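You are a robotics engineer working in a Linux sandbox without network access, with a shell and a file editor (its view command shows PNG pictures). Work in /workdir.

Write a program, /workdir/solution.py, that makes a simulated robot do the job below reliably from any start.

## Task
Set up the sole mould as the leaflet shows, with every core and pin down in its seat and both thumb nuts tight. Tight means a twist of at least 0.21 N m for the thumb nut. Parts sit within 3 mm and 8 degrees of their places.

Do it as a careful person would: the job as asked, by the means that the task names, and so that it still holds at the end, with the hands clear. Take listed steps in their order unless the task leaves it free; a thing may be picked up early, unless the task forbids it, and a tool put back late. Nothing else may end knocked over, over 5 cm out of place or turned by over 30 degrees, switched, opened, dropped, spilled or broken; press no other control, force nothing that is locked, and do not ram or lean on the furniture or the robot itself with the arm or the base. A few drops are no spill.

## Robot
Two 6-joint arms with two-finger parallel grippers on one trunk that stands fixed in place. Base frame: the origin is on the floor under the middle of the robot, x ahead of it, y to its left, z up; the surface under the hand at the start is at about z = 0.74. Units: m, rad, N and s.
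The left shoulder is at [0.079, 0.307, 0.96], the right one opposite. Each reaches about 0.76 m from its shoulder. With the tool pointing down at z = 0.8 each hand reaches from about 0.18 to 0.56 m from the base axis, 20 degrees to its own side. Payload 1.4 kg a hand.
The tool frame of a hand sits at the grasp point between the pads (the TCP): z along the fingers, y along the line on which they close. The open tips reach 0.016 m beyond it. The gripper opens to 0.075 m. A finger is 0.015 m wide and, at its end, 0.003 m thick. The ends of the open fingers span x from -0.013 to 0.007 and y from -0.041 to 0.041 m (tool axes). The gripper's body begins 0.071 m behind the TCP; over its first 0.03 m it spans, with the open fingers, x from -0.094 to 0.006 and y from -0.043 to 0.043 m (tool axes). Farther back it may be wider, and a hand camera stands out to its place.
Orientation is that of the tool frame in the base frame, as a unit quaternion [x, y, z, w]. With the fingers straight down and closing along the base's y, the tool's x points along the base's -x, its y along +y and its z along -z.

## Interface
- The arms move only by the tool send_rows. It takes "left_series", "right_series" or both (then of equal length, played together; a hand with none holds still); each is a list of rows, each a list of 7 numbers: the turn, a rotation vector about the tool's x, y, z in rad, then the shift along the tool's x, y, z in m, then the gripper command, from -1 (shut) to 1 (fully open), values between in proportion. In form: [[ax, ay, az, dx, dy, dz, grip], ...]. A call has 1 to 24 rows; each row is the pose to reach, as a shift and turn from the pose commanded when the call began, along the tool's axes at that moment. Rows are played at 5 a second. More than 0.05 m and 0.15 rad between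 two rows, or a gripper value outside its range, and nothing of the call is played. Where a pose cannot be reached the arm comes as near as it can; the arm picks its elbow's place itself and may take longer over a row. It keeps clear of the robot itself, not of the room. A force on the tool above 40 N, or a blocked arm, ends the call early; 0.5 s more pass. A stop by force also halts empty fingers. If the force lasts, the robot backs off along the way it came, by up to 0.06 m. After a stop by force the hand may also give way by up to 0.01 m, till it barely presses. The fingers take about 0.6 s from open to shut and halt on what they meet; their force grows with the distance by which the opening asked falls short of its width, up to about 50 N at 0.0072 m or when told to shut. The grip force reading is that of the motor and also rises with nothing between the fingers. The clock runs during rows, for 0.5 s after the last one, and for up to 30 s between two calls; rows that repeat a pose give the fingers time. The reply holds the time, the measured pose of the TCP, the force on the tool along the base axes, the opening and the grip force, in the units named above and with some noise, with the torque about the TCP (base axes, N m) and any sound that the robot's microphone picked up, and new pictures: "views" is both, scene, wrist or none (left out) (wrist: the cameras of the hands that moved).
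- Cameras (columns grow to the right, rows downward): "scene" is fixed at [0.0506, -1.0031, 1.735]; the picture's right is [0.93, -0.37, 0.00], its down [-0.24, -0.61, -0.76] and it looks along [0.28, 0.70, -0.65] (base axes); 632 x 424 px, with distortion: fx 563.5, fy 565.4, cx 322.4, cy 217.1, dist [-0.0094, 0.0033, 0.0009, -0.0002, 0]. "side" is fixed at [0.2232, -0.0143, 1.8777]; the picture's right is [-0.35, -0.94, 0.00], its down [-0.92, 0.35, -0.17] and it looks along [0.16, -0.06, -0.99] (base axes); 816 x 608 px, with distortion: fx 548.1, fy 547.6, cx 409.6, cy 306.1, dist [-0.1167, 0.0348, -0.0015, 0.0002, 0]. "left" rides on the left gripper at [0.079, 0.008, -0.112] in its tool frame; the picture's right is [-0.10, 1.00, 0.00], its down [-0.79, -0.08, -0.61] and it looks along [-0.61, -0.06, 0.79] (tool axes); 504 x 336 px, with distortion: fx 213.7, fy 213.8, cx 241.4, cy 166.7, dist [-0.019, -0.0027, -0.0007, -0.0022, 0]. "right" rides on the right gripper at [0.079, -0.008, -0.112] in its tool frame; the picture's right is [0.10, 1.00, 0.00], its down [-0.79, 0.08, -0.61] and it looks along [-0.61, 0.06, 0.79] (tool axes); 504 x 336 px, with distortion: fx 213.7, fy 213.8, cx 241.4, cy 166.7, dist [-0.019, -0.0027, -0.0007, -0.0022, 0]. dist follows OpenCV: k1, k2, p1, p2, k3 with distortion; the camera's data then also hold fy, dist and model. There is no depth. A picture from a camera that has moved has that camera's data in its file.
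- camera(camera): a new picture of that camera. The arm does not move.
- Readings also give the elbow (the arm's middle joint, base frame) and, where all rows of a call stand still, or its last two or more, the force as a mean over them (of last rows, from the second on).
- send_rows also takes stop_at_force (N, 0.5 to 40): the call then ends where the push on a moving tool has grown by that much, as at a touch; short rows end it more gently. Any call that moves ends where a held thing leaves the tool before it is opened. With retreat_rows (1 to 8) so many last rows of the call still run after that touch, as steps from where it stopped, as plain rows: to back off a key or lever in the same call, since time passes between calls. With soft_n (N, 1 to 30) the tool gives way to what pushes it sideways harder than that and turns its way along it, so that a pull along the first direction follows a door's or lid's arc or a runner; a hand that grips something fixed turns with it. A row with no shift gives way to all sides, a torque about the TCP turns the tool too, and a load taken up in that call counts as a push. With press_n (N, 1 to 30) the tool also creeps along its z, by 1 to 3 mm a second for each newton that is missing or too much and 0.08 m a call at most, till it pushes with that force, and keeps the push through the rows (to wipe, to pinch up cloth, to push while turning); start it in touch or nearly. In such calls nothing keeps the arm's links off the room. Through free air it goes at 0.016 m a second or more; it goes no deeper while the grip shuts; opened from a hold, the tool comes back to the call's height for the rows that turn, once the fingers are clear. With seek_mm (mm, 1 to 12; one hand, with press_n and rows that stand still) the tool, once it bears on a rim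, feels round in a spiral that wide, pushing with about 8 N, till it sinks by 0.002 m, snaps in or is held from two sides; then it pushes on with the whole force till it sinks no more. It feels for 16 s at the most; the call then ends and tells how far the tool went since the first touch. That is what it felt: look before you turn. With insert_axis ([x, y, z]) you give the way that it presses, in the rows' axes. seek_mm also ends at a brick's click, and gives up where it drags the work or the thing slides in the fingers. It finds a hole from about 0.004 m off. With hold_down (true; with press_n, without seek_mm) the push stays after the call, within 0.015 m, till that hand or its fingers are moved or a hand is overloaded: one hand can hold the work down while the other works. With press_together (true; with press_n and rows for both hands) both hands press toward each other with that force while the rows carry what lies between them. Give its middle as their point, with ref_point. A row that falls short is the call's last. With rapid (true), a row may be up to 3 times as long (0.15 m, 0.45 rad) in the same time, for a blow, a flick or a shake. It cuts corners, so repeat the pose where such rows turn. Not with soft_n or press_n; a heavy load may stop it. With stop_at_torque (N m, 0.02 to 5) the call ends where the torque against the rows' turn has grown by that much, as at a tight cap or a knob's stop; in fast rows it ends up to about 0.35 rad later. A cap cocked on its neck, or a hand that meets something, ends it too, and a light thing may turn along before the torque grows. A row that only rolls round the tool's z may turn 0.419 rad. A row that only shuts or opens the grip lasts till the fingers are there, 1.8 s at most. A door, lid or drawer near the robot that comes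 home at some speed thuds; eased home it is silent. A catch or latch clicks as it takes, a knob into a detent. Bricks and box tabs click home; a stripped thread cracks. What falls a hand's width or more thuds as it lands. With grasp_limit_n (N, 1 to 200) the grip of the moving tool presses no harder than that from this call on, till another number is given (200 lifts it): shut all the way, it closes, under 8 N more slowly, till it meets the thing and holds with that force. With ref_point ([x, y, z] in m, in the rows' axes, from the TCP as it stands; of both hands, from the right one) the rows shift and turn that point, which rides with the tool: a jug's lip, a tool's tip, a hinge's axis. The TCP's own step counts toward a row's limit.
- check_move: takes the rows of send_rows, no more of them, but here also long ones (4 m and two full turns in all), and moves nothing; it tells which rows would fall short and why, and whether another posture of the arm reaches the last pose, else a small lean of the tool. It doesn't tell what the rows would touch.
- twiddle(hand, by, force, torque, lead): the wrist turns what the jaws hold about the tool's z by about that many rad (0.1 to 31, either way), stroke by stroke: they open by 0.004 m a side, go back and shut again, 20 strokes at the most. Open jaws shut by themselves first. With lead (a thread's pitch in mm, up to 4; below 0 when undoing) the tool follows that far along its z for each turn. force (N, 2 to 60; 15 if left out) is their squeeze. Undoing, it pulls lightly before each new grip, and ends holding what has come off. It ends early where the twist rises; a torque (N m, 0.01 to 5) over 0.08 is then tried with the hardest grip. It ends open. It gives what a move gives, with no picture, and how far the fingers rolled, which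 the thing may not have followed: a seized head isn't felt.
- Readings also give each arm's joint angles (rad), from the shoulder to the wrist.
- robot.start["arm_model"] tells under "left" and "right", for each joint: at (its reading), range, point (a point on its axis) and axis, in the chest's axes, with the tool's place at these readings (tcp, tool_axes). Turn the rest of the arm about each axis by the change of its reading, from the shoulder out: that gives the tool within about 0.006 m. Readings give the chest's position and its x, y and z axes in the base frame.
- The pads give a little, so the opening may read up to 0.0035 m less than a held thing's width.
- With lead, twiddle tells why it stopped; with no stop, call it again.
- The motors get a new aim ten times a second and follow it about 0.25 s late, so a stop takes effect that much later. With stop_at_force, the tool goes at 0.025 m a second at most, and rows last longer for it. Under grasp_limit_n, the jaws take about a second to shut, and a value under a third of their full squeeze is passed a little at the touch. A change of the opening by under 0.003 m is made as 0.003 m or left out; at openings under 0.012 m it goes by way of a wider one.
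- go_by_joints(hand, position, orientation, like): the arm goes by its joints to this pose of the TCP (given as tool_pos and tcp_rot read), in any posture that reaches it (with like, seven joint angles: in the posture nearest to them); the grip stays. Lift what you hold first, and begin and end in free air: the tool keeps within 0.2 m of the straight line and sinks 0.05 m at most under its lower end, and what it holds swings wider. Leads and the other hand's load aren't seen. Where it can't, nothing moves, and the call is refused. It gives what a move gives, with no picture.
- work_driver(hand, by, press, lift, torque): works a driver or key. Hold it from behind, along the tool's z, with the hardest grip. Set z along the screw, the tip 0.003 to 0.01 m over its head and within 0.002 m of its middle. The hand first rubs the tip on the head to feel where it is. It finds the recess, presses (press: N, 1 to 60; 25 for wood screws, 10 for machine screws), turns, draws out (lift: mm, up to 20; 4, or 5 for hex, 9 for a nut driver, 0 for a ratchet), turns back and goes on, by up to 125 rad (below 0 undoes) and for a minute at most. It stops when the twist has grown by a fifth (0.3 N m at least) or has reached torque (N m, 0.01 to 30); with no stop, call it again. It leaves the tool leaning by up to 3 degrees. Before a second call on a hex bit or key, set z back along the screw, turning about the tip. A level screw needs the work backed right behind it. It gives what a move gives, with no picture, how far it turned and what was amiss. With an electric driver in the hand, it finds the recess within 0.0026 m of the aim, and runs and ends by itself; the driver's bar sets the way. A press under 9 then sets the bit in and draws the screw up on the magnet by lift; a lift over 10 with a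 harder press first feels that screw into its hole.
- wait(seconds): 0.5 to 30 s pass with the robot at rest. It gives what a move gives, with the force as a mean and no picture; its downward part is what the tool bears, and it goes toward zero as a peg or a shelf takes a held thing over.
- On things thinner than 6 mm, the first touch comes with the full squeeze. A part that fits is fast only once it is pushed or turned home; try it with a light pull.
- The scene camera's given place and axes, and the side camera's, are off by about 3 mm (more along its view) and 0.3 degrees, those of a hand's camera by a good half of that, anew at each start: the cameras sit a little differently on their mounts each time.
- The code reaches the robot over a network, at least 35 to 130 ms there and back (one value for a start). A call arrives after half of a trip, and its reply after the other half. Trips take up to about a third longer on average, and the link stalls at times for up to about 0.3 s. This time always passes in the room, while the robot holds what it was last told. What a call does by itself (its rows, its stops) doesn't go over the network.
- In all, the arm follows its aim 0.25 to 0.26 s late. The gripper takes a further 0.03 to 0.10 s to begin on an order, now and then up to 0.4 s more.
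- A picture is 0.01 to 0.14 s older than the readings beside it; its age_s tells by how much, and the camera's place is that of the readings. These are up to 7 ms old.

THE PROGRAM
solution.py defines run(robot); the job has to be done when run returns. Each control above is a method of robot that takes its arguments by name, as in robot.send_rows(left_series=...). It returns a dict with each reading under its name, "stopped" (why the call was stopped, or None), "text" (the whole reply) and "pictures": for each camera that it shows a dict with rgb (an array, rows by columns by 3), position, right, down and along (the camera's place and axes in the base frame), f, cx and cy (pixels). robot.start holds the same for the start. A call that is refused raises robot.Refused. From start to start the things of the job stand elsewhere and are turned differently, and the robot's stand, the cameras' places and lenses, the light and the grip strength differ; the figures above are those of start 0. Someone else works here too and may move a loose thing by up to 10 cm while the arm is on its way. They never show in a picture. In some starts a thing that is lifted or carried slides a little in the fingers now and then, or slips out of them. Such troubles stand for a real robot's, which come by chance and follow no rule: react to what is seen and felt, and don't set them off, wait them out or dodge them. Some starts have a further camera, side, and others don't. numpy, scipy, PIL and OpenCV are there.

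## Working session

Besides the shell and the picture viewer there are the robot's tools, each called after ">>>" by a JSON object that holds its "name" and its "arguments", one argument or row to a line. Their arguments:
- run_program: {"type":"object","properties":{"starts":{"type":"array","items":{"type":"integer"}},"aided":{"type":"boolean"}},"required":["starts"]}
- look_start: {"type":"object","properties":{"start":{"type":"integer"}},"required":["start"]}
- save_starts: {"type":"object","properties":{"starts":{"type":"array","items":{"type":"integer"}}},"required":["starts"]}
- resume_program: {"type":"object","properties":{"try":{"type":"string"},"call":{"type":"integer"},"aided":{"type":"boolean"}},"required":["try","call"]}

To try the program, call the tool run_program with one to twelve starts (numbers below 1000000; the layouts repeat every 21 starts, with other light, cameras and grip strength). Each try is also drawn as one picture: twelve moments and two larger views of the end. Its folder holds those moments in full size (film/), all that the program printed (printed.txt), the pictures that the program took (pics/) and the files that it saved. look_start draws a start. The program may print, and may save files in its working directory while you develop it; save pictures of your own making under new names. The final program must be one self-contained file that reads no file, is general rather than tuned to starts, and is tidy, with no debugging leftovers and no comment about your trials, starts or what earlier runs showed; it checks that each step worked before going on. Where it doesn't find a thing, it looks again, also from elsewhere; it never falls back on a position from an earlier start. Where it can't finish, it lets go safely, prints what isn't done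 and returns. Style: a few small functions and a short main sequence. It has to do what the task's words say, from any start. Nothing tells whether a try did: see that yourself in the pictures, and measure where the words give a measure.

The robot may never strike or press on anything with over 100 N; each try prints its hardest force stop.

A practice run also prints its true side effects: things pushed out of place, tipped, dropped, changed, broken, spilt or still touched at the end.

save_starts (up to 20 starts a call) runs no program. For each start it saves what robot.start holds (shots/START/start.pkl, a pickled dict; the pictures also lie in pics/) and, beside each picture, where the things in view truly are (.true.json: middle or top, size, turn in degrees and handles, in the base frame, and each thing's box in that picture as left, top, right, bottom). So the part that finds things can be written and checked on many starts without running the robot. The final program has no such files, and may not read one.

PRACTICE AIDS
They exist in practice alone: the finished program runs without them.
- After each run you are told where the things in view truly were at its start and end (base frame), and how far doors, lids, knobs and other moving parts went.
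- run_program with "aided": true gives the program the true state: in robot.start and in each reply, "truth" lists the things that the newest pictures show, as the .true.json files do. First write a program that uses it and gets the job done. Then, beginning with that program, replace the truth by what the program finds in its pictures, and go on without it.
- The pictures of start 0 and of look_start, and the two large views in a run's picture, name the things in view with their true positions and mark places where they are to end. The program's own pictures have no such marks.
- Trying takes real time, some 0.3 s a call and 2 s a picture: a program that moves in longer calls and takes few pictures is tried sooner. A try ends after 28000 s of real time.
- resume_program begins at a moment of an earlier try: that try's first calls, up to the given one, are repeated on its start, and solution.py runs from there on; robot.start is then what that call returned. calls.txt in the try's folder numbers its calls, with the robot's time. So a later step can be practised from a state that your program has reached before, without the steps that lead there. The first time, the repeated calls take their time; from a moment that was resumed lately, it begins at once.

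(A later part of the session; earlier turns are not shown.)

```bash
cd /workdir; cat src/kin.py src/log.py src/shapes.py
```

```text
"""Sets up the sole mould: cores, stamps, pins, bush, rings and thumb nuts, in the leaflet's order.

Parts are found by matching their outlines in the pictures. The same matches teach a Kalman filter how far each
hand lies from where it is read. The soft joints are driven with their friction and their load allowed for.
"""
from contextlib import suppress
from dataclasses import dataclass, replace
from functools import lru_cache
from itertools import product

import cv2
import numpy as np
from scipy import fft
from scipy.spatial.transform import Rotation

UP = np.array([0.0, 0.0, 1.0])
DEG = np.pi / 180
TABLE = 0.74


class Trouble(Exception):
    """A step did not work."""


class Slip(Trouble):
    """The fingers have lost their hold."""


class Missing(Trouble):
    """A thing can't be found anywhere."""


# ---------------------------------------------------------------- poses and kinematics

def rot(v):
    return cv2.Rodrigues(np.asarray(v, float))[0]


def rotvec(R):
    return Rotation.from_matrix(R).as_rotvec()


def pose(p=(0, 0, 0), R=np.eye(3)):
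    T = np.eye(4)
    T[:3, :3], T[:3, 3] = R, p
    return T


def flat(x=0.0, y=0.0, z=0.0, yaw=0.0):
    return pose([x, y, z], rot(UP * yaw))


def yaw_of(T):
    return np.arctan2(T[1, 0], T[0, 0])


def stance_of(T):
    """0 for upright, 1 for lying on its side, 2 for standing on its head."""
    return int(T[2, 2] < 0.7) + int(T[2, 2] < -0.7)


def inv(T):
    return pose(-T[:3, :3].T @ T[:3, 3], T[:3, :3].T)


def apply(T, points):
    return np.asarray(points, float) @ T[:3, :3].T + T[:3, 3]


def twist(x, centre):
    """The motion of a shift x[:3] and a turn x[3:] about a centre."""
    R = rot(x[3:])
    return pose(centre + x[:3] - R @ centre, R)


def difference(A, B):
    """The shift and turn, in the base frame, from pose B to pose A."""
    return np.r_[A[:3, 3] - B[:3, 3], rotvec(A[:3, :3] @ B[:3, :3].T)]


def lever(offset):
    """Refers a small shift and turn to a point that lies this far off."""
    M = np.eye(6)
    M[:3, 3:] = np.cross(np.eye(3), offset).T
    return M


def tool_turn(heading, lean):
    """Tool axes with level jaws: the fingers lean from straight down toward the heading."""
    return rot([0, 0, heading]) @ rot([0, np.pi - lean, 0])


SIDE = {"left": 1, "right": -1}
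UPPER, FORE, FORE_BEND = 0.264, np.hypot(0.245, 0.06), np.arctan2(0.06, 0.245)
LINKS = np.array([[0.06, 0.3, 0.96], [0.02, 0, 0], [0, 0, UPPER], [0.245, 0, 0.06], [0.074, 0, 0], [0, 0, 0]])
AXES = np.eye(3)[[2, 1, 1, 1, 2, 0]]
FLANGE = pose([0.1663, 0, -0.044], rot([0, np.pi / 2, 0]))
Q_MIN = np.array([-2.0, -1.5, -0.98, -1.535, -1.535, -2.059])  # a straighter elbow shakes
Q_MAX = np.array([2.0, 2.05, 1.48, 1.535, 1.535, 2.059])


def joints_from_reading(hand, angles):
    a, s = angles, SIDE[hand]
    return np.array([-s * a[0], a[1], a[3] - np.pi / 2, a[4], s * (a[5] - np.pi / 2), -s * a[6]])


def joint_frames(hand, q):
    T, frames = np.eye(4), []
    for link, axis, angle in zip(LINKS * [1, SIDE[hand], 1], AXES, q):
        T = T @ pose(link, rot(axis * angle))
        frames.append(T)
    return np.array(frames)


def forward(hand, q):
    return joint_frames(hand, q)[-1] @ FLANGE


def inverse(hand, T):
    """Joint angles for a tool pose; the elbow comes out straight where the pose is too far off."""
    W = T @ inv(FLANGE)
    p = W[:3, 3] - LINKS[0] * [1, SIDE[hand], 1]
    yaw = np.arctan2(p[1], p[0])
    R = rot([0, 0, -yaw]) @ W[:3, :3]
    pitch = np.arctan2(-R[2, 0], R[0, 0])
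    r = np.hypot(p[0], p[1]) - LINKS[1, 0] - LINKS[4, 0] * np.cos(pitch)
    z = p[2] + LINKS[4, 0] * np.sin(pitch)
    bend = np.arccos(np.clip((r * r + z * z - UPPER ** 2 - FORE ** 2) / (2 * UPPER * FORE), -1, 1))
    shoulder = np.arctan2(r, z) - np.arctan2(FORE * np.sin(bend), UPPER + FORE * np.cos(bend))
    elbow = bend - np.pi / 2 + FORE_BEND
    swing = np.arcsin(np.clip(R[1, 0], -1, 1))
    return np.array([yaw, shoulder, elbow, pitch - shoulder - elbow, swing, np.arctan2(-R[1, 2], R[1, 1])])


def leeway(q):
    """How far the joints are from the nearest end of their range."""
    return min(np.min(q - Q_MIN), np.min(Q_MAX - q))


def jacobian(hand, q, point):
    """Columns: how each joint shifts a point that rides with the tool, and turns the tool."""
    frames = joint_frames(hand, q)
    axes = np.einsum("kij,kj->ki", frames[:, :3, :3], AXES)
    return np.vstack([np.cross(axes, point - frames[:, :3, 3]).T, axes.T])


def read_joints(hand, reply):
    """The joint angles, refined by the finer readings of the tool and the elbow."""
    q = joints_from_reading(hand, reply[hand + "_joint angles"])
    T, elbow = forward(hand, q), joint_frames(hand, q)[2, :3, 3]
    read = pose(reply[hand + "_tool_pos"], Rotation.from_quat(reply[hand + "_tcp_rot"]).as_matrix())
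    A = np.vstack([np.eye(6), jacobian(hand, q, T[:3, 3]), jacobian(hand, q, elbow)[:3] * [1, 1, 0, 0, 0, 0]])
    b = np.r_[np.zeros(6), difference(read, T), reply[hand + "_elbow"] - elbow]
    weight = np.repeat([1, 1, 5, 1, 5], 3)
    return q + np.linalg.lstsq(A * weight[:, None], b * weight, rcond=None)[0]


import pickle
import time as _time
_LOG = []


class Logged:
    def __init__(self, robot):
        self._r = robot
        self.start = robot.start
        self.Refused = robot.Refused
        self._f = open("log.pkl", "wb")
        self.count = 0
        self.note("start", {}, robot.start)

    def note(self, name, args, reply=None):
        pickle.dump((name, args, reply, self.count), self._f)
        self._f.flush()

    def __getattr__(self, name):
        fn = getattr(self._r, name)

        def call(**args):
            reply = fn(**args)
            self.count += 1
            self.note(name, args, reply)
            return reply
        return call


def logged(robot):
    _LOG.append(Logged(robot))
    return _LOG[-1]


def note(name, **args):
    if _LOG:
        _LOG[-1].note(name, args)


# ---------------------------------------------------------------- the parts

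def curve(mm):
    """A smooth closed outline along control points in millimetres."""
    p = np.reshape(mm, (-1, 2)) / 1000
    t = np.arange(4)[:, None, None] / 4
    weights = [(1 - t) ** 3, 3 * t ** 3 - 6 * t ** 2 + 4, -3 * t ** 3 + 3 * t ** 2 + 3 * t + 1, t ** 3]
    return sum(w / 6 * np.roll(p, 1 - k, 0) for k, w in enumerate(weights)).swapaxes(0, 1).reshape(-1, 2)


def circle(radius, x=0.0, y=0.0):
    """A round outline, from millimetres."""
    a = np.linspace(0, 2 * np.pi, 16 if radius < 8 else 32, endpoint=False)
    return (np.c_[np.cos(a), np.sin(a)] * radius + [x, y]) / 1000


def box(width, length, corner, x=0.0, y=0.0):
    """A box outline with round corners, from millimetres."""
    a = np.linspace(0, np.pi / 2, 5) + np.arange(4)[:, None] * np.pi / 2
    signs = np.array([[[1, 1]], [[-1, 1]], [[-1, -1]], [[1, -1]]])
    arcs = np.dstack([np.cos(a), np.sin(a)]) * corner + signs * [width / 2 - corner, length / 2 - corner]
    sides = [np.linspace(p, q, int(np.hypot(*(q - p)) / 4) + 3)[1:-1] for p, q in zip(arcs[:, -1], np.roll(arcs[:, 0], -1, 0))]
    return (np.vstack([np.vstack(pair) for pair in zip(arcs, sides)]) + [x, y]) / 1000


def mirrored(outline):
    return (outline * [-1, 1])[::-1]


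def lifted(outline, z):
    return np.c_[outline, np.full(len(outline), z)]


def moved(edges, T):
    return np.hstack([apply(T, edges[:, :3]), edges[:, 3:6] @ T[:3, :3].T, edges[:, 6:9] @ T[:3, :3].T, edges[:, 9:]])


@dataclass
class Layer:
    """A slab of a part. Its ink is a mix of colours that is higher inside the outlines than outside.
    Some walls mirror the floor and don't show, except where they face up."""
    outlines: list
    bottom: float
    top: float
    ink: tuple
    walls: bool = True

    def __post_init__(self):
        rims, rows, rise = [], [], (self.top - self.bottom) / 7
        for line in self.outlines:
            along = lifted(np.roll(line, -1, 0) - np.roll(line, 1, 0), 0) / 2
            out = np.cross(along, UP) / np.linalg.norm(along, axis=1)[:, None]
            up, ink, faces = UP + 0 * out, self.ink + 0 * out, (out + np.roll(out, 1, 0), out + np.roll(out, -1, 0))
            lines = [(self.top, along, out + up, up, out), (self.bottom, along, out - up, -up, out)]
            lines += [(self.bottom + rise * (k + 0.5), up * rise, out, *faces) for k in range(7)]
            rows += [np.hstack([lifted(line, z), step, away, ink, a, b]) for z, step, away, a, b in lines]
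            rims.append(np.hstack([lifted(line, 0), along, out, ink]))
        self.rim, self.samples = np.vstack(rims), np.vstack(rows)

    def upper(self, T):
        """The height, in the part's frame, of the face that points up."""
        return self.top if T[2, 2] > 0 else self.bottom

    def rim_only(self, T):
        return not self.walls and abs(T[2, 2]) > 0.9

    def contour(self, T, eye):
        """Edges at a pose, as seen from a point: rows of place, step along the edge, outward direction and ink."""
        if self.rim_only(T):
            return moved(self.rim, T @ pose(UP * self.upper(T)))
        s = self.samples
        ray = apply(inv(T), eye) - s[:, :3]
        edges = moved(s[((ray * s[:, 12:15]).sum(1) > 0) != ((ray * s[:, 15:]).sum(1) > 0), :12], T)
        return edges if self.walls else edges[edges[:, 8] > -0.3]

    def mirrored(self):
        return replace(self, outlines=[mirrored(line) for line in self.outlines])

    def shifted(self, by):
        return replace(self, outlines=[line + by[:2] for line in self.outlines], bottom=self.bottom + by[2], top=self.top + by[2])


@dataclass(eq=False)
class Kind:
    """A sort of part, in its own frame: the origin is under its middle and y points to the toe."""
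    layers: list
    grips: tuple = ()       # x, y, heading of the hand, width between the jaws
    tips: float = 0.0       # height of the fingertips on it
    depth: float = 0.0      # how far it goes down after it has met its seat
    mass: float = 0.0
    round: bool = False
    lead: tuple = (0, 0, 0)  # the point that meets the seat first
    twin: bool = False      # its mirror image looks much like it
    match: float = 0.58     # the share of its outline that has to show where it is expected
    marks: tuple = ()       # further layers, which tell its upper side from the lower one

    @property
    def rim(self):
        return lifted(self.layers[0].outlines[0], self.layers[0].top)

    @property
    def middle(self):
        return UP * self.layers[0].top * 0.65

    def tilted(self, tilt):
        """Its pose on a floor, tilted toward its flatter side. Where its shank is in the way, that sticks in a hole."""
        head, R = self.layers[0], rot([-tilt if self.rim[:, 1].mean() > 0.001 else tilt, 0, 0])
        lowest = min((lifted(head.outlines[0], z) @ R[2]).min() for z in (head.bottom, head.top))
        return pose([0, -R[1, 2] * head.top / 2, -lowest], R) if tilt else np.eye(4)

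    def mirrored(self):
        grips = tuple((-x, y, np.pi - heading, width) for x, y, heading, width in self.grips)
        return replace(self, layers=[layer.mirrored() for layer in self.layers], grips=grips)


def across(x, y, heading, width):
    """The two grips at a place, from millimetres and degrees."""
    return tuple((x / 1000, y / 1000, (heading + half) * DEG, width / 1000) for half in (0, 180))


def all_round(width):
    return sum((across(0, 0, heading, width) for heading in range(0, 180, 15)), ())


def both_sides(*outlines):
    return [*outlines, *map(mirrored, outlines)]


UNSEEN, DARK, WARM, STEEL, BRASS = (0, 0, 0), (-0.33, -0.33, -0.33), (0.7, 0, -0.7), (0, -0.2, 1.0), (-0.3, 1.2, -1.15)
GREY, SILVER, BLACK, SOOT, COOL = (0.9, -1.2, 0.3), (1.0, -0.3, 0), (0.2, -1.0, 0.3), (-0.9, -0.1, 0.3), (0, -1.0, 1.0)
SOLE_X, STUD_Y, PLATE_TOP, RING_TOP, STUD_TOP = 68.9, -102.2, 0.032, 0.012, 0.0245
SOLE = curve([-0.2, -82.4, 9.6, -80.9, 18.5, -76.4, 25.4, -69.3, 29.9, -60.6, 31.1, -50.9, 30.9, -41.2, 30.7, -31.7,
              29.9, -22.2, 31.1, -12.7, 31.8, -3.2, 32, 6.3, 32.6, 15.8, 36.5, 24.6, 38.8, 33.9, 38.5, 43.6, 39, 53.1,
              38, 62.7, 33.8, 71.5, 27.5, 78.8, 19.6, 84.4, 10.8, 88.5, 1.5, 91, -8.1, 91.9, -17.9, 91.9, -27.2, 88.4,
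              -33.7, 80.9, -37.3, 71.6, -38.5, 62, -38.8, 52.4, -38.4, 42.8, -38.7, 33.3, -36.1, 24, -32.4, 15.1,
              -31.9, 5.6, -31.9, -4, -30.4, -13.5, -25.9, -22.5, -29.2, -31.9, -31.2, -41.3, -31, -50.9, -30, -60.5,
              -25.4, -69.3, -18.5, -76.3, -10, -80.7])
RING_RIM = curve([0, -119.9, 11, -116.3, 17.5, -106.9, 16.8, -95.5, 23.6, -87.1, 32.5, -80.7, 38.5, -71.7, 42.8, -61.7,
                  43.7, -50.8, 43.8, -40.2, 43.1, -29.6, 43, -19, 44.3, -8.5, 44.8, 2.1, 44.9, 12.7, 49.2, 22.5,
                  51.4, 33.1, 51.2, 44, 51.7, 54.7, 50.6, 65.5, 46.3, 75.5, 41.3, 84.9, 45.3, 95.4, 47.1, 107.3,
                  37.9, 116, 25.8, 116.1, 18.4, 106.8, 8.5, 103, -2.2, 105, -12.9, 105, -23.8, 104.3, -33.6, 99.7,
                  -41.5, 92.6, -46.8, 83.4, -50, 73.4, -51.3, 62.9, -51.5, 52.3, -51.1, 41.8, -51.3, 31.2, -48.3, 21.1,
                  -44.8, 11.1, -44.5, 0.2, -44.7, -10.5, -40, -20.5, -42.1, -31.3, -44.1, -41.8, -43.6, -52.4,
                  -42.5, -62.9, -38.2, -72.3, -32.4, -80.8, -23.6, -87.1, -16.8, -95.4, -17.4, -107.1, -11, -116.3])
HEEL_RIM = curve([0, -19.8, 8, -18.1, 14.9, -13.6, 19.2, -6.5, 20.2, 1.5, 20, 7.9, 20.1, 14.8, 19.5, 18, 15.8, 18.3,
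                  7.9, 18.2, 0, 18.3, -7.9, 18.2, -15.8, 18.3, -19.5, 18, -20.1, 14.8, -20, 7.9, -20.2, 1.5,
                  -19.2, -6.5, -14.9, -13.6, -8, -18.1])
TOE_RIM = curve([0, -26.8, 10.8, -26.7, 19.7, -26.8, 24.4, -26.4, 26.6, -20.9, 27, -11.8, 27.2, -2, 26.8, 6.9,
                 21.6, 15.2, 13.5, 20.8, 4, 25.5, -5.9, 26.9, -15, 27.4, -21.7, 23.7, -26.1, 15, -26.7, 4.9,
                 -26.6, -4.9, -26.6, -13.8, -26.1, -20.6, -24.4, -26.5, -18.7, -26.8, -9.8, -26.7])

PLATE = Kind([
    Layer([box(280.4, 256.5, 9)], 0, PLATE_TOP, GREY, False),
    Layer(both_sides(SOLE + [SOLE_X / 1000, 0], box(20.8, 5, 0.3, 18.4, -24.1)), 0.0324, 0.0324, DARK, False),
    Layer(both_sides(circle(3.72, SOLE_X - 20, 7.8), circle(3.72, SOLE_X + 20, 7.8), circle(6.85, SOLE_X, -18.2))
          + [circle(7.11, 0, -24.1)], PLATE_TOP, PLATE_TOP, DARK, False),
    Layer(both_sides(circle(4, SOLE_X, STUD_Y), circle(4.5, SOLE_X + 32.2, 101.7)), PLATE_TOP, PLATE_TOP + STUD_TOP, UNSEEN)],
    match=0.45)
RACK = Kind([
    Layer([box(74.3, 170.4, 4)], 0, 0.02, WARM, False),
    Layer(both_sides(circle(6.9, 20, -62), circle(3.8, 20, -18), circle(3.8, 20, 22)) + [circle(7.1, 0, 64)], 0.02, 0.02, DARK, False)],
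    match=0.45)
HEEL = Kind([Layer([HEEL_RIM], 0.002, 0.021, WARM)], across(0, 6, 90, 41) + across(0, 0, 0, 38), 0.01, 0.006, 0.22,
            marks=(Layer([box(11, 11, 1, 0, 1.8)], 0.021, 0.021, SILVER, False),))
TOE = Kind([Layer([TOE_RIM], 0.002, 0.019, WARM)], across(0, -3, 90, 55) + across(-8, 0, 0, 54) + across(-1.5, -4.5, 128, 60.5),
           0.009, 0.006, 0.41, twin=True, marks=(Layer([box(11, 11, 1, 0, -1.2)], 0.019, 0.019, SILVER, False),))
STAMP = Kind([Layer([circle(8.2)], 0.0145, 0.029, BRASS), Layer([circle(6.5)], 0.002, 0.0145, BRASS)],
             all_round(17), 0.017, 0.014, 0.045, True, match=0.5)
PIN = Kind([Layer([circle(5.65)], 0.0145, 0.03, SOOT), Layer([circle(3.5)], 0.0015, 0.0145, DARK)],
           all_round(12), 0.017, 0.014, 0.02, True)
BUSH = Kind([Layer([circle(13)], 0.014, 0.028, STEEL, False), Layer([circle(5.6)], 0, 0.014, STEEL, False),
             Layer([circle(3.5)] * 2, 0.028, 0.028, DARK, False)], all_round(26), 0.017, 0.014, 0.08, True, match=0.45)
RING = Kind([Layer([RING_RIM, SOLE[::-1], circle(4.6, 0, STUD_Y)[::-1], circle(5.2, 32.2, 101.7)[::-1]],
                   0, RING_TOP, SILVER, False)],
            across(37.3, -14, 86, 13), 0.0025, STUD_TOP, 0.27, False, (0, STUD_Y / 1000, 0))
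NUT = Kind([Layer([circle(14.4)], 0.004, 0.015, BLACK), Layer([circle(8.5)], 0, 0.004, BLACK),
            Layer([circle(4)], 0, 0.015, DARK, False)], all_round(29.5), 0.004, 0.005, 0.045, True)
```

```bash
cd /workdir; cat src/vision.py
```

```text
# ---------------------------------------------------------------- pictures

CELL = 0.0025
GRID = np.stack(np.meshgrid(0.12 + np.arange(336) * CELL, -0.72 + np.arange(576) * CELL, indexing="ij"), -1)


class View:
    """A picture with its lens, the pose of its camera and the pixels that the hand blocks."""

    def __init__(self, picture):
        self.rgb = cv2.GaussianBlur(np.float32(picture["rgb"]), (0, 0), 0.6)
        self.soft = cv2.GaussianBlur(self.rgb, (0, 0), 1.5)
        self.f = np.array([picture["f"], picture.get("fy", picture["f"])])
        self.c = np.array([picture["cx"], picture["cy"]])
        self.dist = np.array(picture.get("dist", np.zeros(5)), float)
        axes = np.array([picture["right"], picture["down"], picture["along"]]).T
        self.T = pose(picture["position"], Rotation.from_matrix(axes).as_matrix())
        self.blocked = np.zeros(self.rgb.shape[:2], np.uint8)

    def project(self, points):
        local = apply(inv(self.T), points)
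        xy = local[..., :2] / np.maximum(local[..., 2:], np.linalg.norm(local[..., :2], axis=-1, keepdims=True) / 2 + 1e-6)
        x, y = xy[..., 0], xy[..., 1]
        r2 = x * x + y * y
        k1, k2, p1, p2, k3 = self.dist
        radial = 1 + r2 * (k1 + r2 * (k2 + r2 * k3))
        u = x * radial + 2 * p1 * x * y + p2 * (r2 + 2 * x * x)
        v = y * radial + p1 * (r2 + 2 * y * y) + 2 * p2 * x * y
        return np.stack([u, v], -1) * self.f + self.c

    def cover(self, layers, T):
        """The pixels that a part covers."""
        mask = np.zeros_like(self.blocked)
        for layer in layers:
            for z in np.linspace(layer.bottom, layer.top, 9 * (layer.top > layer.bottom)):
                polygons = [np.int32(self.project(apply(T, lifted(line, z))) * 8) for line in layer.outlines]
                cv2.fillPoly(mask, polygons, 1, shift=3)
        return mask

    def edges(self, layers, T, floor=0.0):
        """The edges of a part that this view would show, in the base frame."""
        found = []
        for layer in layers:
            if layer.ink != UNSEEN:
                edges = layer.contour(T, self.T[:3, 3])
                edges, others = edges[edges[:, 2] > floor], [other for other in layers if other is not layer]
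                if layer.rim_only(T):
                    others = [other for other in others if (other.upper(T) - layer.upper(T)) * T[2, 2] > 0]
                found.append(self.outside(edges, self.cover(others, T)) if others else edges)
        return np.vstack(found)

    def outside(self, edges, cover):
        """The edges that aren't hidden; the cover tells for each pixel up to which height they are."""
        return edges[lookup(cover, self.project(edges[:, :3]), 0) < edges[:, 2]]


def lookup(image, pixels, outside=1):
    u, v = np.rint(pixels[..., 0]).astype(int), np.rint(pixels[..., 1]).astype(int)
    inside = (u >= 3) & (v >= 3) & (u < image.shape[1] - 3) & (v < image.shape[0] - 3)
    return np.where(inside, image[v * inside, u * inside], outside)


def grown(mask, pixels):
    return cv2.dilate(mask, cv2.getStructuringElement(cv2.MORPH_ELLIPSE, (2 * pixels + 1,) * 2))


def edge_pixels(view, edges):
    """Pixel, outward normal and length in pixels of each edge."""
    at = view.project(edges[:, :3])
    step = (view.project(edges[:, :3] + edges[:, 3:6] * 0.1) - at) * 10
    length = np.linalg.norm(step, axis=1) + 1e-9
    normal = step[:, ::-1] * [1, -1] / length[:, None]
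    out = view.project(edges[:, :3] + edges[:, 6:9] * 1e-4) - at
    return at, normal * np.sign((normal * out).sum(1))[:, None], np.minimum(length, 4)


def find_edges(view, at, normal, ink, reach):
    """Offset along each normal to where the ink falls off most, and how clear that edge is."""
    offsets = np.arange(-reach - 1.5, reach + 1.6, 0.5)
    line = np.float32(at[:, None] + normal[:, None] * offsets[:, None])
    colours = cv2.remap(view.rgb, line, None, cv2.INTER_CUBIC, borderMode=cv2.BORDER_REPLICATE)
    level = (colours * ink[:, None]).sum(2)
    fall = level[:, :-4] - level[:, 4:]
    clear = fall / (colours.mean(2)[:, 2:-2] + 25)
    peak = (fall[:, 1:-1] >= fall[:, :-2]) & (fall[:, 1:-1] > fall[:, 2:]) & (lookup(view.blocked, line[:, 3:-3]) == 0)
    offsets, clear = offsets[3:-3], np.where(peak, clear[:, 1:-1], 0)
    best = np.argmax(clear / (1 + (offsets / reach) ** 2), 1)
    rows = np.arange(len(at))
    a, b, c = (fall[rows, best + k] for k in range(3))
    shift = np.clip(0.25 * (a - c) / np.minimum(a - 2 * b + c, -1e-6), -0.25, 0.25)
    return offsets[best] + shift, np.clip((clear[rows, best] - 0.03) / 0.09, 0, 1)


@dataclass
class Fit:
    """How edges have to move to lie on a picture."""
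    motion: np.ndarray      # shift and turn about the centre of the fit
    info: np.ndarray        # how firmly the picture tells that motion
    share: float = 0.0      # the part of the edges in view that matches
    length: float = 0.0     # pixels of edge in view


def fit_edges(view, edges, centre, spread, reaches=(6, 4, 3, 2, 2), guess=None):
    """Moves the edges onto the picture. The columns of spread are the motions to be expected."""
    x = np.r_[np.zeros(spread.shape[1]) if guess is None else guess, 0]
    fit = Fit(np.zeros(6), np.zeros((6, 6)))
    for reach in reaches:
        now = moved(edges, twist(spread @ x[:-1], centre))
        now = now[lookup(view.blocked, view.project(now[:, :3])) == 0]
        if len(now) < 5:
            return Fit(np.zeros(6), np.zeros((6, 6)))
        at, normal, size = edge_pixels(view, now)
        offset, clear = find_edges(view, at, normal, now[:, 9:], reach)
        slope = ((view.project(now[:, :3] + np.eye(3)[:, None] * 1e-5) - at) * normal).sum(2).T * 1e5
        blur = np.full(len(at), 0.25)  # the last unknown: all edges seem to lie a little farther out or in
        J = np.c_[slope, np.cross(now[:, :3] - centre, slope), blur]
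        A, dx = np.c_[J[:, :6] @ spread, blur], 0 * x
        for width in (reach, reach / 2, reach / 4):
            weight = size * clear / (1 + ((offset - A @ dx) / width) ** 2) ** 2
            dx = np.linalg.solve(A.T * weight @ A + np.eye(len(x)), A.T @ (weight * offset) - x)
        x[:-1] += dx[:-1]
        match = (clear > 0.2) / (1 + (offset - A @ dx) ** 4 / 0.4)
        H = J.T * weight @ J
        info = H[:6, :6] - np.outer(H[6, :6], H[6, :6]) / (H[6, 6] + 1)
        fit = Fit(spread @ x[:-1], info, size @ match / size.sum(), size.sum())
    return fit


def search_edges(view, edges, centre, spread, tries=4000):
    """Like fit_edges, from farther off: many motions are scored and the best ones refined."""
    at, normal, _ = edge_pixels(view, edges)
    near = np.flatnonzero(np.all(np.abs(at - view.c) < view.c + 20, 1))
    if len(near) < 5:
        return Fit(np.zeros(6), np.zeros((6, 6)))
    near = near[::len(near) // 150 + 1]
    guesses = np.random.default_rng(0).uniform(-2, 2, (tries, spread.shape[1]))
    motions = guesses @ spread.T
    points = np.einsum("kij,nj->kni", Rotation.from_rotvec(motions[:, 3:]).as_matrix(), edges[near, :3] - centre)
    at = view.project(points + centre + motions[:, None, :3])
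    inner, outer = (cv2.remap(view.soft, np.float32(at + k * normal[near]), None, cv2.INTER_LINEAR) for k in (-2, 2))
    fall = ((inner - outer) * edges[near, 9:]).sum(2) / ((inner + outer).mean(2) / 2 + 25)
    score = (np.clip(fall, -0.05, 0.15) * (lookup(view.blocked, at) == 0)).sum(1)
    fits = [fit_edges(view, edges, centre, spread, guess=guesses[k]) for k in np.argsort(-score)[:max(tries // 500, 1)]]
    return max(fits, key=lambda fit: fit.share ** 2 * fit.length)


def laid_flat(view, z):
    """The colour that a picture shows at a height over each cell of the table, and the cells that it shows."""
    at = view.project(np.dstack([GRID, np.full(GRID.shape[:2], z)]))
    colours = cv2.GaussianBlur(cv2.remap(view.rgb, np.float32(at), None, cv2.INTER_LINEAR), (0, 0), 1.0)
    return colours, grown(np.uint8(lookup(view.blocked, at)), 2) == 0


def shows_table(view):
    colours = laid_flat(view, TABLE)[0]
    return colours[..., 1] > 1.12 * colours[..., 0] + 3


def ink_slopes(view, ink, z):
    """For each cell the way that an ink falls off, as a complex number."""
    colours, shown = laid_flat(view, z)
    dx, dy = np.gradient(colours @ np.float32(ink))
    slope = -(dx + 1j * dy) / (colours.mean(2) + 25) * shown
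    return np.complex64(slope / (np.abs(slope) + 0.04))


def likely_poses(view, layers, z, allowed, count=5):
    """The poses, over the whole table, at which the outline of a part that stands at this height shows best."""
    edges = np.vstack([moved(layer.rim, flat(z=z + layer.top)) for layer in layers])
    inks = {tuple(ink) for ink in edges[:, 9:]} - {UNSEEN}
    spectra = {ink: fft.fft2(ink_slopes(view, ink, np.median(edges[:, 2]))) for ink in inks}
    place, out = edges[:, 0] + 1j * edges[:, 1], (edges[:, 6] + 1j * edges[:, 7]) * np.linalg.norm(edges[:, 3:6], axis=1)
    yaws = np.linspace(0, 2 * np.pi, 4 * int(np.abs(place).max() / CELL / 2 + 3), endpoint=False)
    scores = []
    for turn in np.exp(1j * yaws):
        cells = np.rint(place * turn / CELL)
        total = 0
        for ink, spectrum in spectra.items():
            pattern, own = np.zeros_like(spectrum), np.all(edges[:, 9:] == ink, 1)
            np.add.at(pattern, (cells[own].real.astype(int), cells[own].imag.astype(int)), out[own] * turn)
            total = total + spectrum * fft.fft2(pattern).conj()
        scores.append(fft.ifft2(total).real * allowed)
    scores, poses = np.array(scores), []
    for _ in range(count):
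        k, i, j = np.unravel_index(np.argmax(scores), scores.shape)
        poses.append(flat(*GRID[i, j], z, yaws[k]))
        alike = np.cos(yaws - yaws[k]) > (0.8 if np.ptp(np.abs(place[:16])) > 1e-4 else -2)
        scores[alike, max(i - 5, 0):i + 6, max(j - 5, 0):j + 6] = 0
    return poses


def settle(view, kind, T, floor, shifts=()):
    """The pose near T at which a part shows best, and how well. It may be higher or lower by about one of the shifts."""
    spread, found = np.diag([0.0006, 0.0006, 0.0015, 0.012, 0.012, 0.01]), []
    for shift in (0, *shifts):
        start = pose(UP * shift) @ T
        fit = fit_edges(view, view.edges(kind.layers, start, floor), start[:3, 3], spread, (3, 2, 2))
        found.append((twist(fit.motion, start[:3, 3]) @ start, fit.share - 0.2 * (shift != 0)))
    return max(found, key=lambda match: match[1])


def triangulate(views, layers, T):
    """The pose near T, at any height and leaning any way, at which a part fits several pictures."""
    spread = np.diag(np.repeat([0.006, 0.25], 3))
    for reach in (8, 8, 6, 6, 4, 4, 3, 2):
        fits = [fit_edges(view, view.edges(layers, T), T[:3, 3], spread, (reach,)) for view in views]
        info = sum(fit.info for fit in fits) + np.linalg.inv(spread) ** 2
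        T = twist(np.linalg.solve(info, sum(fit.info @ fit.motion for fit in fits)), T[:3, 3]) @ T
    return T


FINGER = np.array([[-45.5, 0, -45], [-17.7, 0, 0.4], [-4.45, 0, 15.1], [5.9, 0, 15.25], [6.95, 2.3, 14.75],
                   [7.1, 7.1, -12.55], [7.35, 21.95, -49], [7, 27, -64], [-60, 27, -75], [-70, 0, -75]]) / 1000


def finger_edges(opening):
    """The edges of the fingers that their own camera shows, in the tool frame."""
    rows = []
    for side in (1, -1):
        corners = (FINGER + [0, opening / 2, 0]) * [1, side, 1]
        outward = [[0, -side, 0]] * 3 + [UP] + [[0, side, 0]] * 2
        for a, b, out, count in zip(corners, corners[1:], outward, (12, 6, 3, 2, 10, 16)):
            rows += [np.r_[a + (b - a) * (k + 0.5) / count, (b - a) / count, out, DARK] for k in range(count)]
    return np.array(rows)


def hand_mask(view, tool, opening):
    """The pixels that a hand covers in its own camera."""
    mask = np.zeros_like(view.blocked)
    finger = FINGER + [0, opening / 2, 0]
    body = np.array([[0.007, opening / 2 + 0.027, -0.06], [0, 0.05, -0.073], [-0.06, 0.06, -0.075], [0, 0.05, -0.11]])
    pieces = finger[1:6], finger[[0, 1, 5, 6, 7, 8, 9]], np.vstack([body, body * [1, -1, 1]])
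    for points, side in product(pieces, (1, -1)):
        pixels = view.project(apply(tool, points * [1, side, 1]))
        cv2.fillConvexPoly(mask, cv2.convexHull(np.int32(np.rint(pixels))), 1)
    return grown(mask, 2)


def true_mount(view, given, opening):
    """Where a camera truly sits on its hand, from the fingers in its picture."""
    view.T = given
    view.blocked[int(0.69 * len(view.blocked)):] = 1
    spread = np.diag(np.repeat([0.002, 0.003], 3))
    fit = fit_edges(view, finger_edges(opening), given[:3, 3], spread, (14, 10, 6, 3, 2, 2))
    return inv(twist(fit.motion, given[:3, 3])) @ given if fit.share > 0.4 else given
```

```bash
cd /workdir; cat src/world.py
```

```text
# ---------------------------------------------------------------- what lies where

FLOORS = TABLE + np.array([0, RACK.layers[0].top, PLATE_TOP])
TURNS = np.arange(0, 360, 15) * DEG
PLANAR = np.eye(6)[:, [0, 1, 5]]
SCATTER = np.diag(np.repeat([0.0006, 0.002], 3) ** 2)
ARM_DOUBT = np.r_[7, 10, 10, [30] * 3, [12] * 12, 7, 7, 2, 6, 6, [0.7] * 3, [2] * 3, [1] * 6, [0.6] * 3, [2] * 3] / 1000


@dataclass(eq=False)
class Thing:
    """A part or its seat, placed relative to a parent: the plate, the rack, an arm, or None for the table."""
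    name: str
    kind: Kind
    parent: object = None
    local: np.ndarray = None
    hole: object = None         # its seat in the rack
    slots: np.ndarray = None    # its unknowns in the filter
    handled: bool = False       # it has been touched, so it may have fallen
    last: np.ndarray = None     # where it was lost

    @property
    def known(self):
        return self.local is not None and getattr(self.parent, "known", True)

    @property
    def T(self):
        return self.local if self.parent is None else self.parent.T @ self.local

    @property
    def place(self):
        return self.T[:3, 3]

    @property
    def body(self):
        """Points on both rims of its main layer."""
        layer = self.kind.layers[0]
        return apply(self.T, np.vstack([lifted(layer.outlines[0], z) for z in (layer.bottom, layer.top)]))

    def lose(self):
        self.last, self.parent, self.local = self.place, None, None


def list_seats(plate, rack):
    """The seats on the plate, in the leaflet's order."""
    def seat(name, kind, x, y, sunk, racked=None):
        hole = racked and Thing(name, kind, rack, flat(*np.divide(racked, 1000), 0.006))
        return Thing(name, kind, plate, flat(x / 1000, y / 1000, PLATE_TOP - sunk), hole)

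    def handed(kind, side):
        return kind if side > 0 else kind.mirrored()

    sides = (("left", -1), ("right", 1))
    return [
        *(seat(f"{name} heel core", HEEL, s * SOLE_X, -53.7, HEEL.depth) for name, s in sides),
        *(seat(f"{name} toe core", handed(TOE, s), s * SOLE_X, 53, TOE.depth) for name, s in sides),
        *(seat(f"{name} size stamp", STAMP, s * SOLE_X, -18.2, STAMP.depth, (20 * s, -62)) for name, s in sides),
        *(seat(f"{which} strap pin of the {name} sole", PIN, s * SOLE_X + 20 * k, 7.8, PIN.depth, (20 * k, 2 + 20 * s))
          for (name, s), (which, k) in product(sides, sides)),
        seat("sprue bush", BUSH, 0, -24.1, BUSH.depth, (0, 64)),
        *(seat(f"{name} ring", handed(RING, s), s * SOLE_X, 0, 0) for name, s in sides),
        *(seat(f"{name} thumb nut", NUT, s * SOLE_X, STUD_Y, NUT.depth - STUD_TOP) for name, s in sides)]


class World:
    """The things, and one Kalman filter over their places on the table and the errors of both arms."""

    def __init__(self, robot):
        self.robot = robot
        self.plate, self.rack = Thing("plate", PLATE), Thing("pin rack", RACK)
        self.seats = list_seats(self.plate, self.rack)
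        self.parts = [replace(seat.hole, hole=seat.hole) if seat.hole else Thing(seat.name, seat.kind) for seat in self.seats]
        self.things = [self.plate, self.rack, *self.parts]
        self.arms = [Arm(self, hand, np.arange(len(ARM_DOUBT)) + k * len(ARM_DOUBT)) for k, hand in enumerate(SIDE)]
        for k, thing in enumerate(self.things):
            thing.slots = 2 * len(ARM_DOUBT) + 3 * k + np.arange(3)
        self.P = np.diag(np.r_[ARM_DOUBT, ARM_DOUBT, np.zeros(3 * len(self.things))] ** 2)

    def blur(self, slots, keep, noise):
        self.P[slots] *= keep
        self.P[:, slots] *= keep
        self.P[np.ix_(slots, slots)] += noise

    def put(self, thing, T, doubt=0.005):
        """Notes that a thing lies free, about there."""
        thing.parent, thing.local = None, T
        self.blur(thing.slots, 0, np.diag([doubt, doubt, 0 if thing.kind.round and abs(T[2, 2]) > 0.9 else doubt * 5]) ** 2)

    def known(self):
        return [thing for thing in self.things if thing.known]

    def floor(self, point):
        """The height of the plate, the rack or the table at a point."""
        for thing in (self.plate, self.rack):
            slab = thing.kind.layers[0]
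            if thing.known and np.all(np.abs(apply(inv(thing.T), point)[:2]) < slab.outlines[0].max(0)):
                return TABLE + slab.top
        return TABLE

    def edges(self, view, thing, covers):
        """The edges of a thing and of what stands in it, without those that other things may hide."""
        found = []
        for member in self.known():
            if thing in (member, member.parent):
                others = [mask for other, mask in covers.items() if other not in (member, member.parent)]
                edges = view.edges(member.kind.layers, member.T, self.floor(member.place) * (member is not thing))
                found.append(view.outside(edges, np.max([0 * view.blocked, *others], 0)))
        return np.vstack(found)

    def covers(self, view):
        """For each thing the pixels that it covers, filled with the height up to which it may hide others."""
        return {thing: grown(view.cover(thing.kind.layers, thing.T), 2) * np.float32(thing.body[:, 2].max() + 0.0035)
                for thing in self.known()}

    def relation(self, arm, thing, scatter=1 / 16):
        """How the filter's unknowns move a thing as a hand sees it, and the spread of that motion."""
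        tool, A = arm.model(arm.q, arm.play)
        H = np.zeros((6, len(self.P)))
        H[:, arm.slots], H[:, thing.slots] = -lever(thing.place - tool[:3, 3]) @ A, PLANAR
        rest = H[:, arm.slots[-6:]]
        return H, H @ self.P @ H.T + rest @ SCATTER @ rest.T * scatter

    def correct(self, dx):
        for arm in self.arms:
            arm.errors += dx[arm.slots]
        for thing in self.known():
            if thing.parent is None:
                thing.local = twist(PLANAR @ dx[thing.slots], thing.place) @ thing.local

    def learn(self, arm, thing, fit):
        """Takes in where a hand's camera has shown a thing."""
        info, dx = fit.info / 4, np.zeros(len(self.P))
        in_tool = inv(arm.T) @ twist(fit.motion, thing.place) @ thing.T
        surprise = fit.motion @ np.linalg.solve(np.eye(6) + info @ self.relation(arm, thing)[1], info) @ fit.motion
        if surprise > 30 and thing is self.plate:
            self.blur(arm.slots[-6:], 1, SCATTER * 9)
        elif surprise > 30:
            self.put(thing, thing.T)
        note("learn", thing=thing.name, surprise=surprise, share=fit.share, length=fit.length, motion=fit.motion)  # dev
        for _ in range(2):
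            H, S = self.relation(arm, thing)
            gain = self.P @ H.T @ np.linalg.solve(np.eye(6) + info @ S, info)
            step = gain @ (difference(arm.T @ in_tool, thing.T) + H @ dx) - dx
            self.correct(step)
            dx += step
        drop = gain @ H @ self.P
        self.P -= (drop + drop.T) / 2

    def sight(self, arm, view, thing, covers):
        """Looks for a thing where it should be, and learns from it. Tells whether it is there."""
        edges, S = self.edges(view, thing, covers), self.relation(arm, thing)[1]
        at, _, size = edge_pixels(view, edges)
        enough = np.clip(0.45 * size.sum(), 40, 200)
        if size @ (lookup(view.blocked, at) == 0) < enough:
            return False
        fit = fit_edges(view, edges, thing.place, 2 * np.linalg.cholesky(S))
        if fit.share < thing.kind.match or S[3, 3] > 0.01 ** 2:
            wider = np.linalg.cholesky(self.relation(arm, thing, 16)[1])
            fit = max(fit, search_edges(view, edges, thing.place, wider), key=lambda f: f.share ** 2 * f.length)
        if fit.share < thing.kind.match or fit.length < 0.8 * enough:
            note("miss", thing=thing.name, share=fit.share, length=fit.length)  # dev
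            return False
        self.learn(arm, thing, fit)
        view.T = arm.T @ arm.mount
        return True

    def look(self, arm):
        """Takes a picture with a hand and learns from it. Gives the view and the things that it confirms."""
        view = arm.picture()
        covers = self.covers(view)
        near = [thing for thing in self.known() if thing.parent is None and covers[thing].any()
                and np.linalg.norm(thing.place - view.T[:3, 3]) < 0.5]
        seen = [thing for thing in near if self.sight(arm, view, thing, covers)]
        note("look", hand=arm.hand, tool=arm.T, cam=view.T, opening=arm.opening, seen=[t.name for t in seen], held=arm.held and arm.held.name,  # dev
             things={t.name: t.T for t in self.known()}, q=arm.q, aim=arm.aim)  # dev
        return view, seen

    def heights(self, without=()):
        """How high the things stand over each cell of the table, with a margin round them."""
        top = np.full(GRID.shape[:2], TABLE, np.float32)
        for thing in set(self.known()) - set(without):
            for layer in thing.kind.layers:
                rims = [apply(thing.T, lifted(line, layer.top)) for line in layer.outlines]
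                cells = [np.int32((rim[:, :2] - GRID[0, 0]) / CELL * 8)[:, ::-1] for rim in rims]
                top = np.maximum(top, cv2.fillPoly(0 * top, cells, float(rims[0][:, 2].max()), shift=3))
        return grown(top, 1)

    def outlines(self, view):
        """The pixels on the outlines of the known things."""
        lines = [np.int32(view.project(apply(thing.T, lifted(line, layer.top))) * 8)
                 for thing in self.known() for layer in thing.kind.layers for line in layer.outlines]
        return cv2.polylines(0 * view.blocked, lines, True, 1, 3, shift=3)

    def detect(self, view, thing, tilt, within):
        """Searches a whole picture for a thing. Gives the poses that match it, the best first."""
        members = [part for part in self.parts if part.parent is thing]
        heights, eye, kind = self.heights([thing, *members]), view.T[:3, 3], thing.kind
        layers = kind.layers + [layer.shifted(part.local[:3, 3]) for part in members for layer in part.kind.layers]
        near = np.hypot(np.linalg.norm(GRID - eye[:2], axis=2), eye[2] - TABLE) < within
        floors, enough, guesses = FLOORS[:1], kind.match + 0.16, []
        if thing.handled:
            near &= cv2.blur(np.float32(shows_table(view) | (heights > TABLE + 0.001)), (25, 25)) > 0.4
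            floors, enough, guesses = FLOORS, kind.match, fallen_poses(view, kind, heights, near)
        guesses += [(z, T) for z in floors for T in likely_poses(view, layers, z, near & is_floor(heights, z))]
        found, taken, spread = [], self.outlines(view), np.diag([0.005, 0.005, 0.002 + tilt / 5, tilt, tilt, 0.15])
        for z, guess in guesses:
            score, length, T = match(view, layers, guess, spread, (z - 0.001) * kind.round, taken)
            T = pose(on_level(eye, T[:3, 3], guess[2, 3]), rot(UP * difference(T, guess)[5]) @ guess[:3, :3])
            if score > enough and is_floor(height_at(heights, apply(T, kind.middle)), z):
                found.append(((score - kind.match + 0.1 * thing.handled) * length, T))
                note("detect", thing=thing.name, T=T, score=score)  # dev
        return [T for _, T in sorted(found, key=lambda find: -find[0])]


def height_at(heights, points):
    return lookup(heights, ((points[..., :2] - GRID[0, 0]) / CELL)[..., ::-1], TABLE)


def is_floor(heights, z):
    """Tells where the floor is at a level, with nothing higher than a ring on it."""
    return (heights > z - 0.001) & (heights < z + RING_TOP + 0.0005)


def on_level(eye, point, z):
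    """Where the line of sight to a point meets a height."""
    return eye + (point - eye) * (z - eye[2]) / (point[2] - eye[2])


def fallen_poses(view, kind, heights, near):
    """The floors and poses at which a part that has fallen, and may lie any way up, shows best."""
    head, eye, found = kind.layers[0], view.T[:3, 3], []
    rests = [flat(yaw=yaw) @ kind.tilted(tilt * DEG) for tilt in ((0, 40, 90, 180) if kind is BUSH else (0, 90, 180))
             for yaw in (TURNS[::2] if tilt % 180 or not kind.round else [0])]
    blob = Layer([head.outlines[0] * 1.15], 0, 0, head.ink if head.walls else COOL)
    for spot, z, rest in product(likely_poses(view, [blob], TABLE + 0.025, near, 25 if kind.round else 6), FLOORS, rests):
        offset = apply(rest, kind.middle)
        centre = on_level(eye, spot[:3, 3], z + offset[2])
        if is_floor(height_at(heights, centre), z):
            T = pose(centre - offset) @ rest
            fit = search_edges(view, view.edges(kind.layers, T, z), centre, PLANAR * [0.004, 0.004, 0.12], 300)
            found.append(((fit.share - 0.4) * fit.length, z, twist(fit.motion, centre) @ T))
    return [find[1:] for find in sorted(found, key=lambda find: -find[0])[:30]]


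def match(view, layers, T, spread, floor=0.0, taken=0):
    """Fits a part to a picture near a pose. Gives a score, the pixels of outline in view and the pose.
    A part scores less where much of it is out of sight or lies on outlines that are taken."""
    depth = T[2, 3] - floor
    for reaches in ((6, 4, 3), (3, 2, 2)):
        edges = view.edges(layers, T, T[2, 3] - depth)
        fit = fit_edges(view, edges, T[:3, 3], spread, reaches)
        T = twist(fit.motion, T[:3, 3]) @ T
    at, _, size = edge_pixels(view, edges)
    own = size @ (lookup(view.blocked | taken, at) == 0)
    return fit.share * min(1.0, own / (0.6 * size.sum() + 1e-9)), fit.length, T


def may_be_twin(view, kind, T):
    """Tells whether the toe core at a pose could be that of the other foot."""
    spread = np.diag([0.003, 0.003, 0.002, 0.005, 0.005, 0.15])
    other = max(match(view, kind.mirrored().layers, T @ flat(yaw=yaw), spread)[0] for yaw in TURNS[::6])
    return other > match(view, kind.layers, T, spread)[0] - 0.08
```

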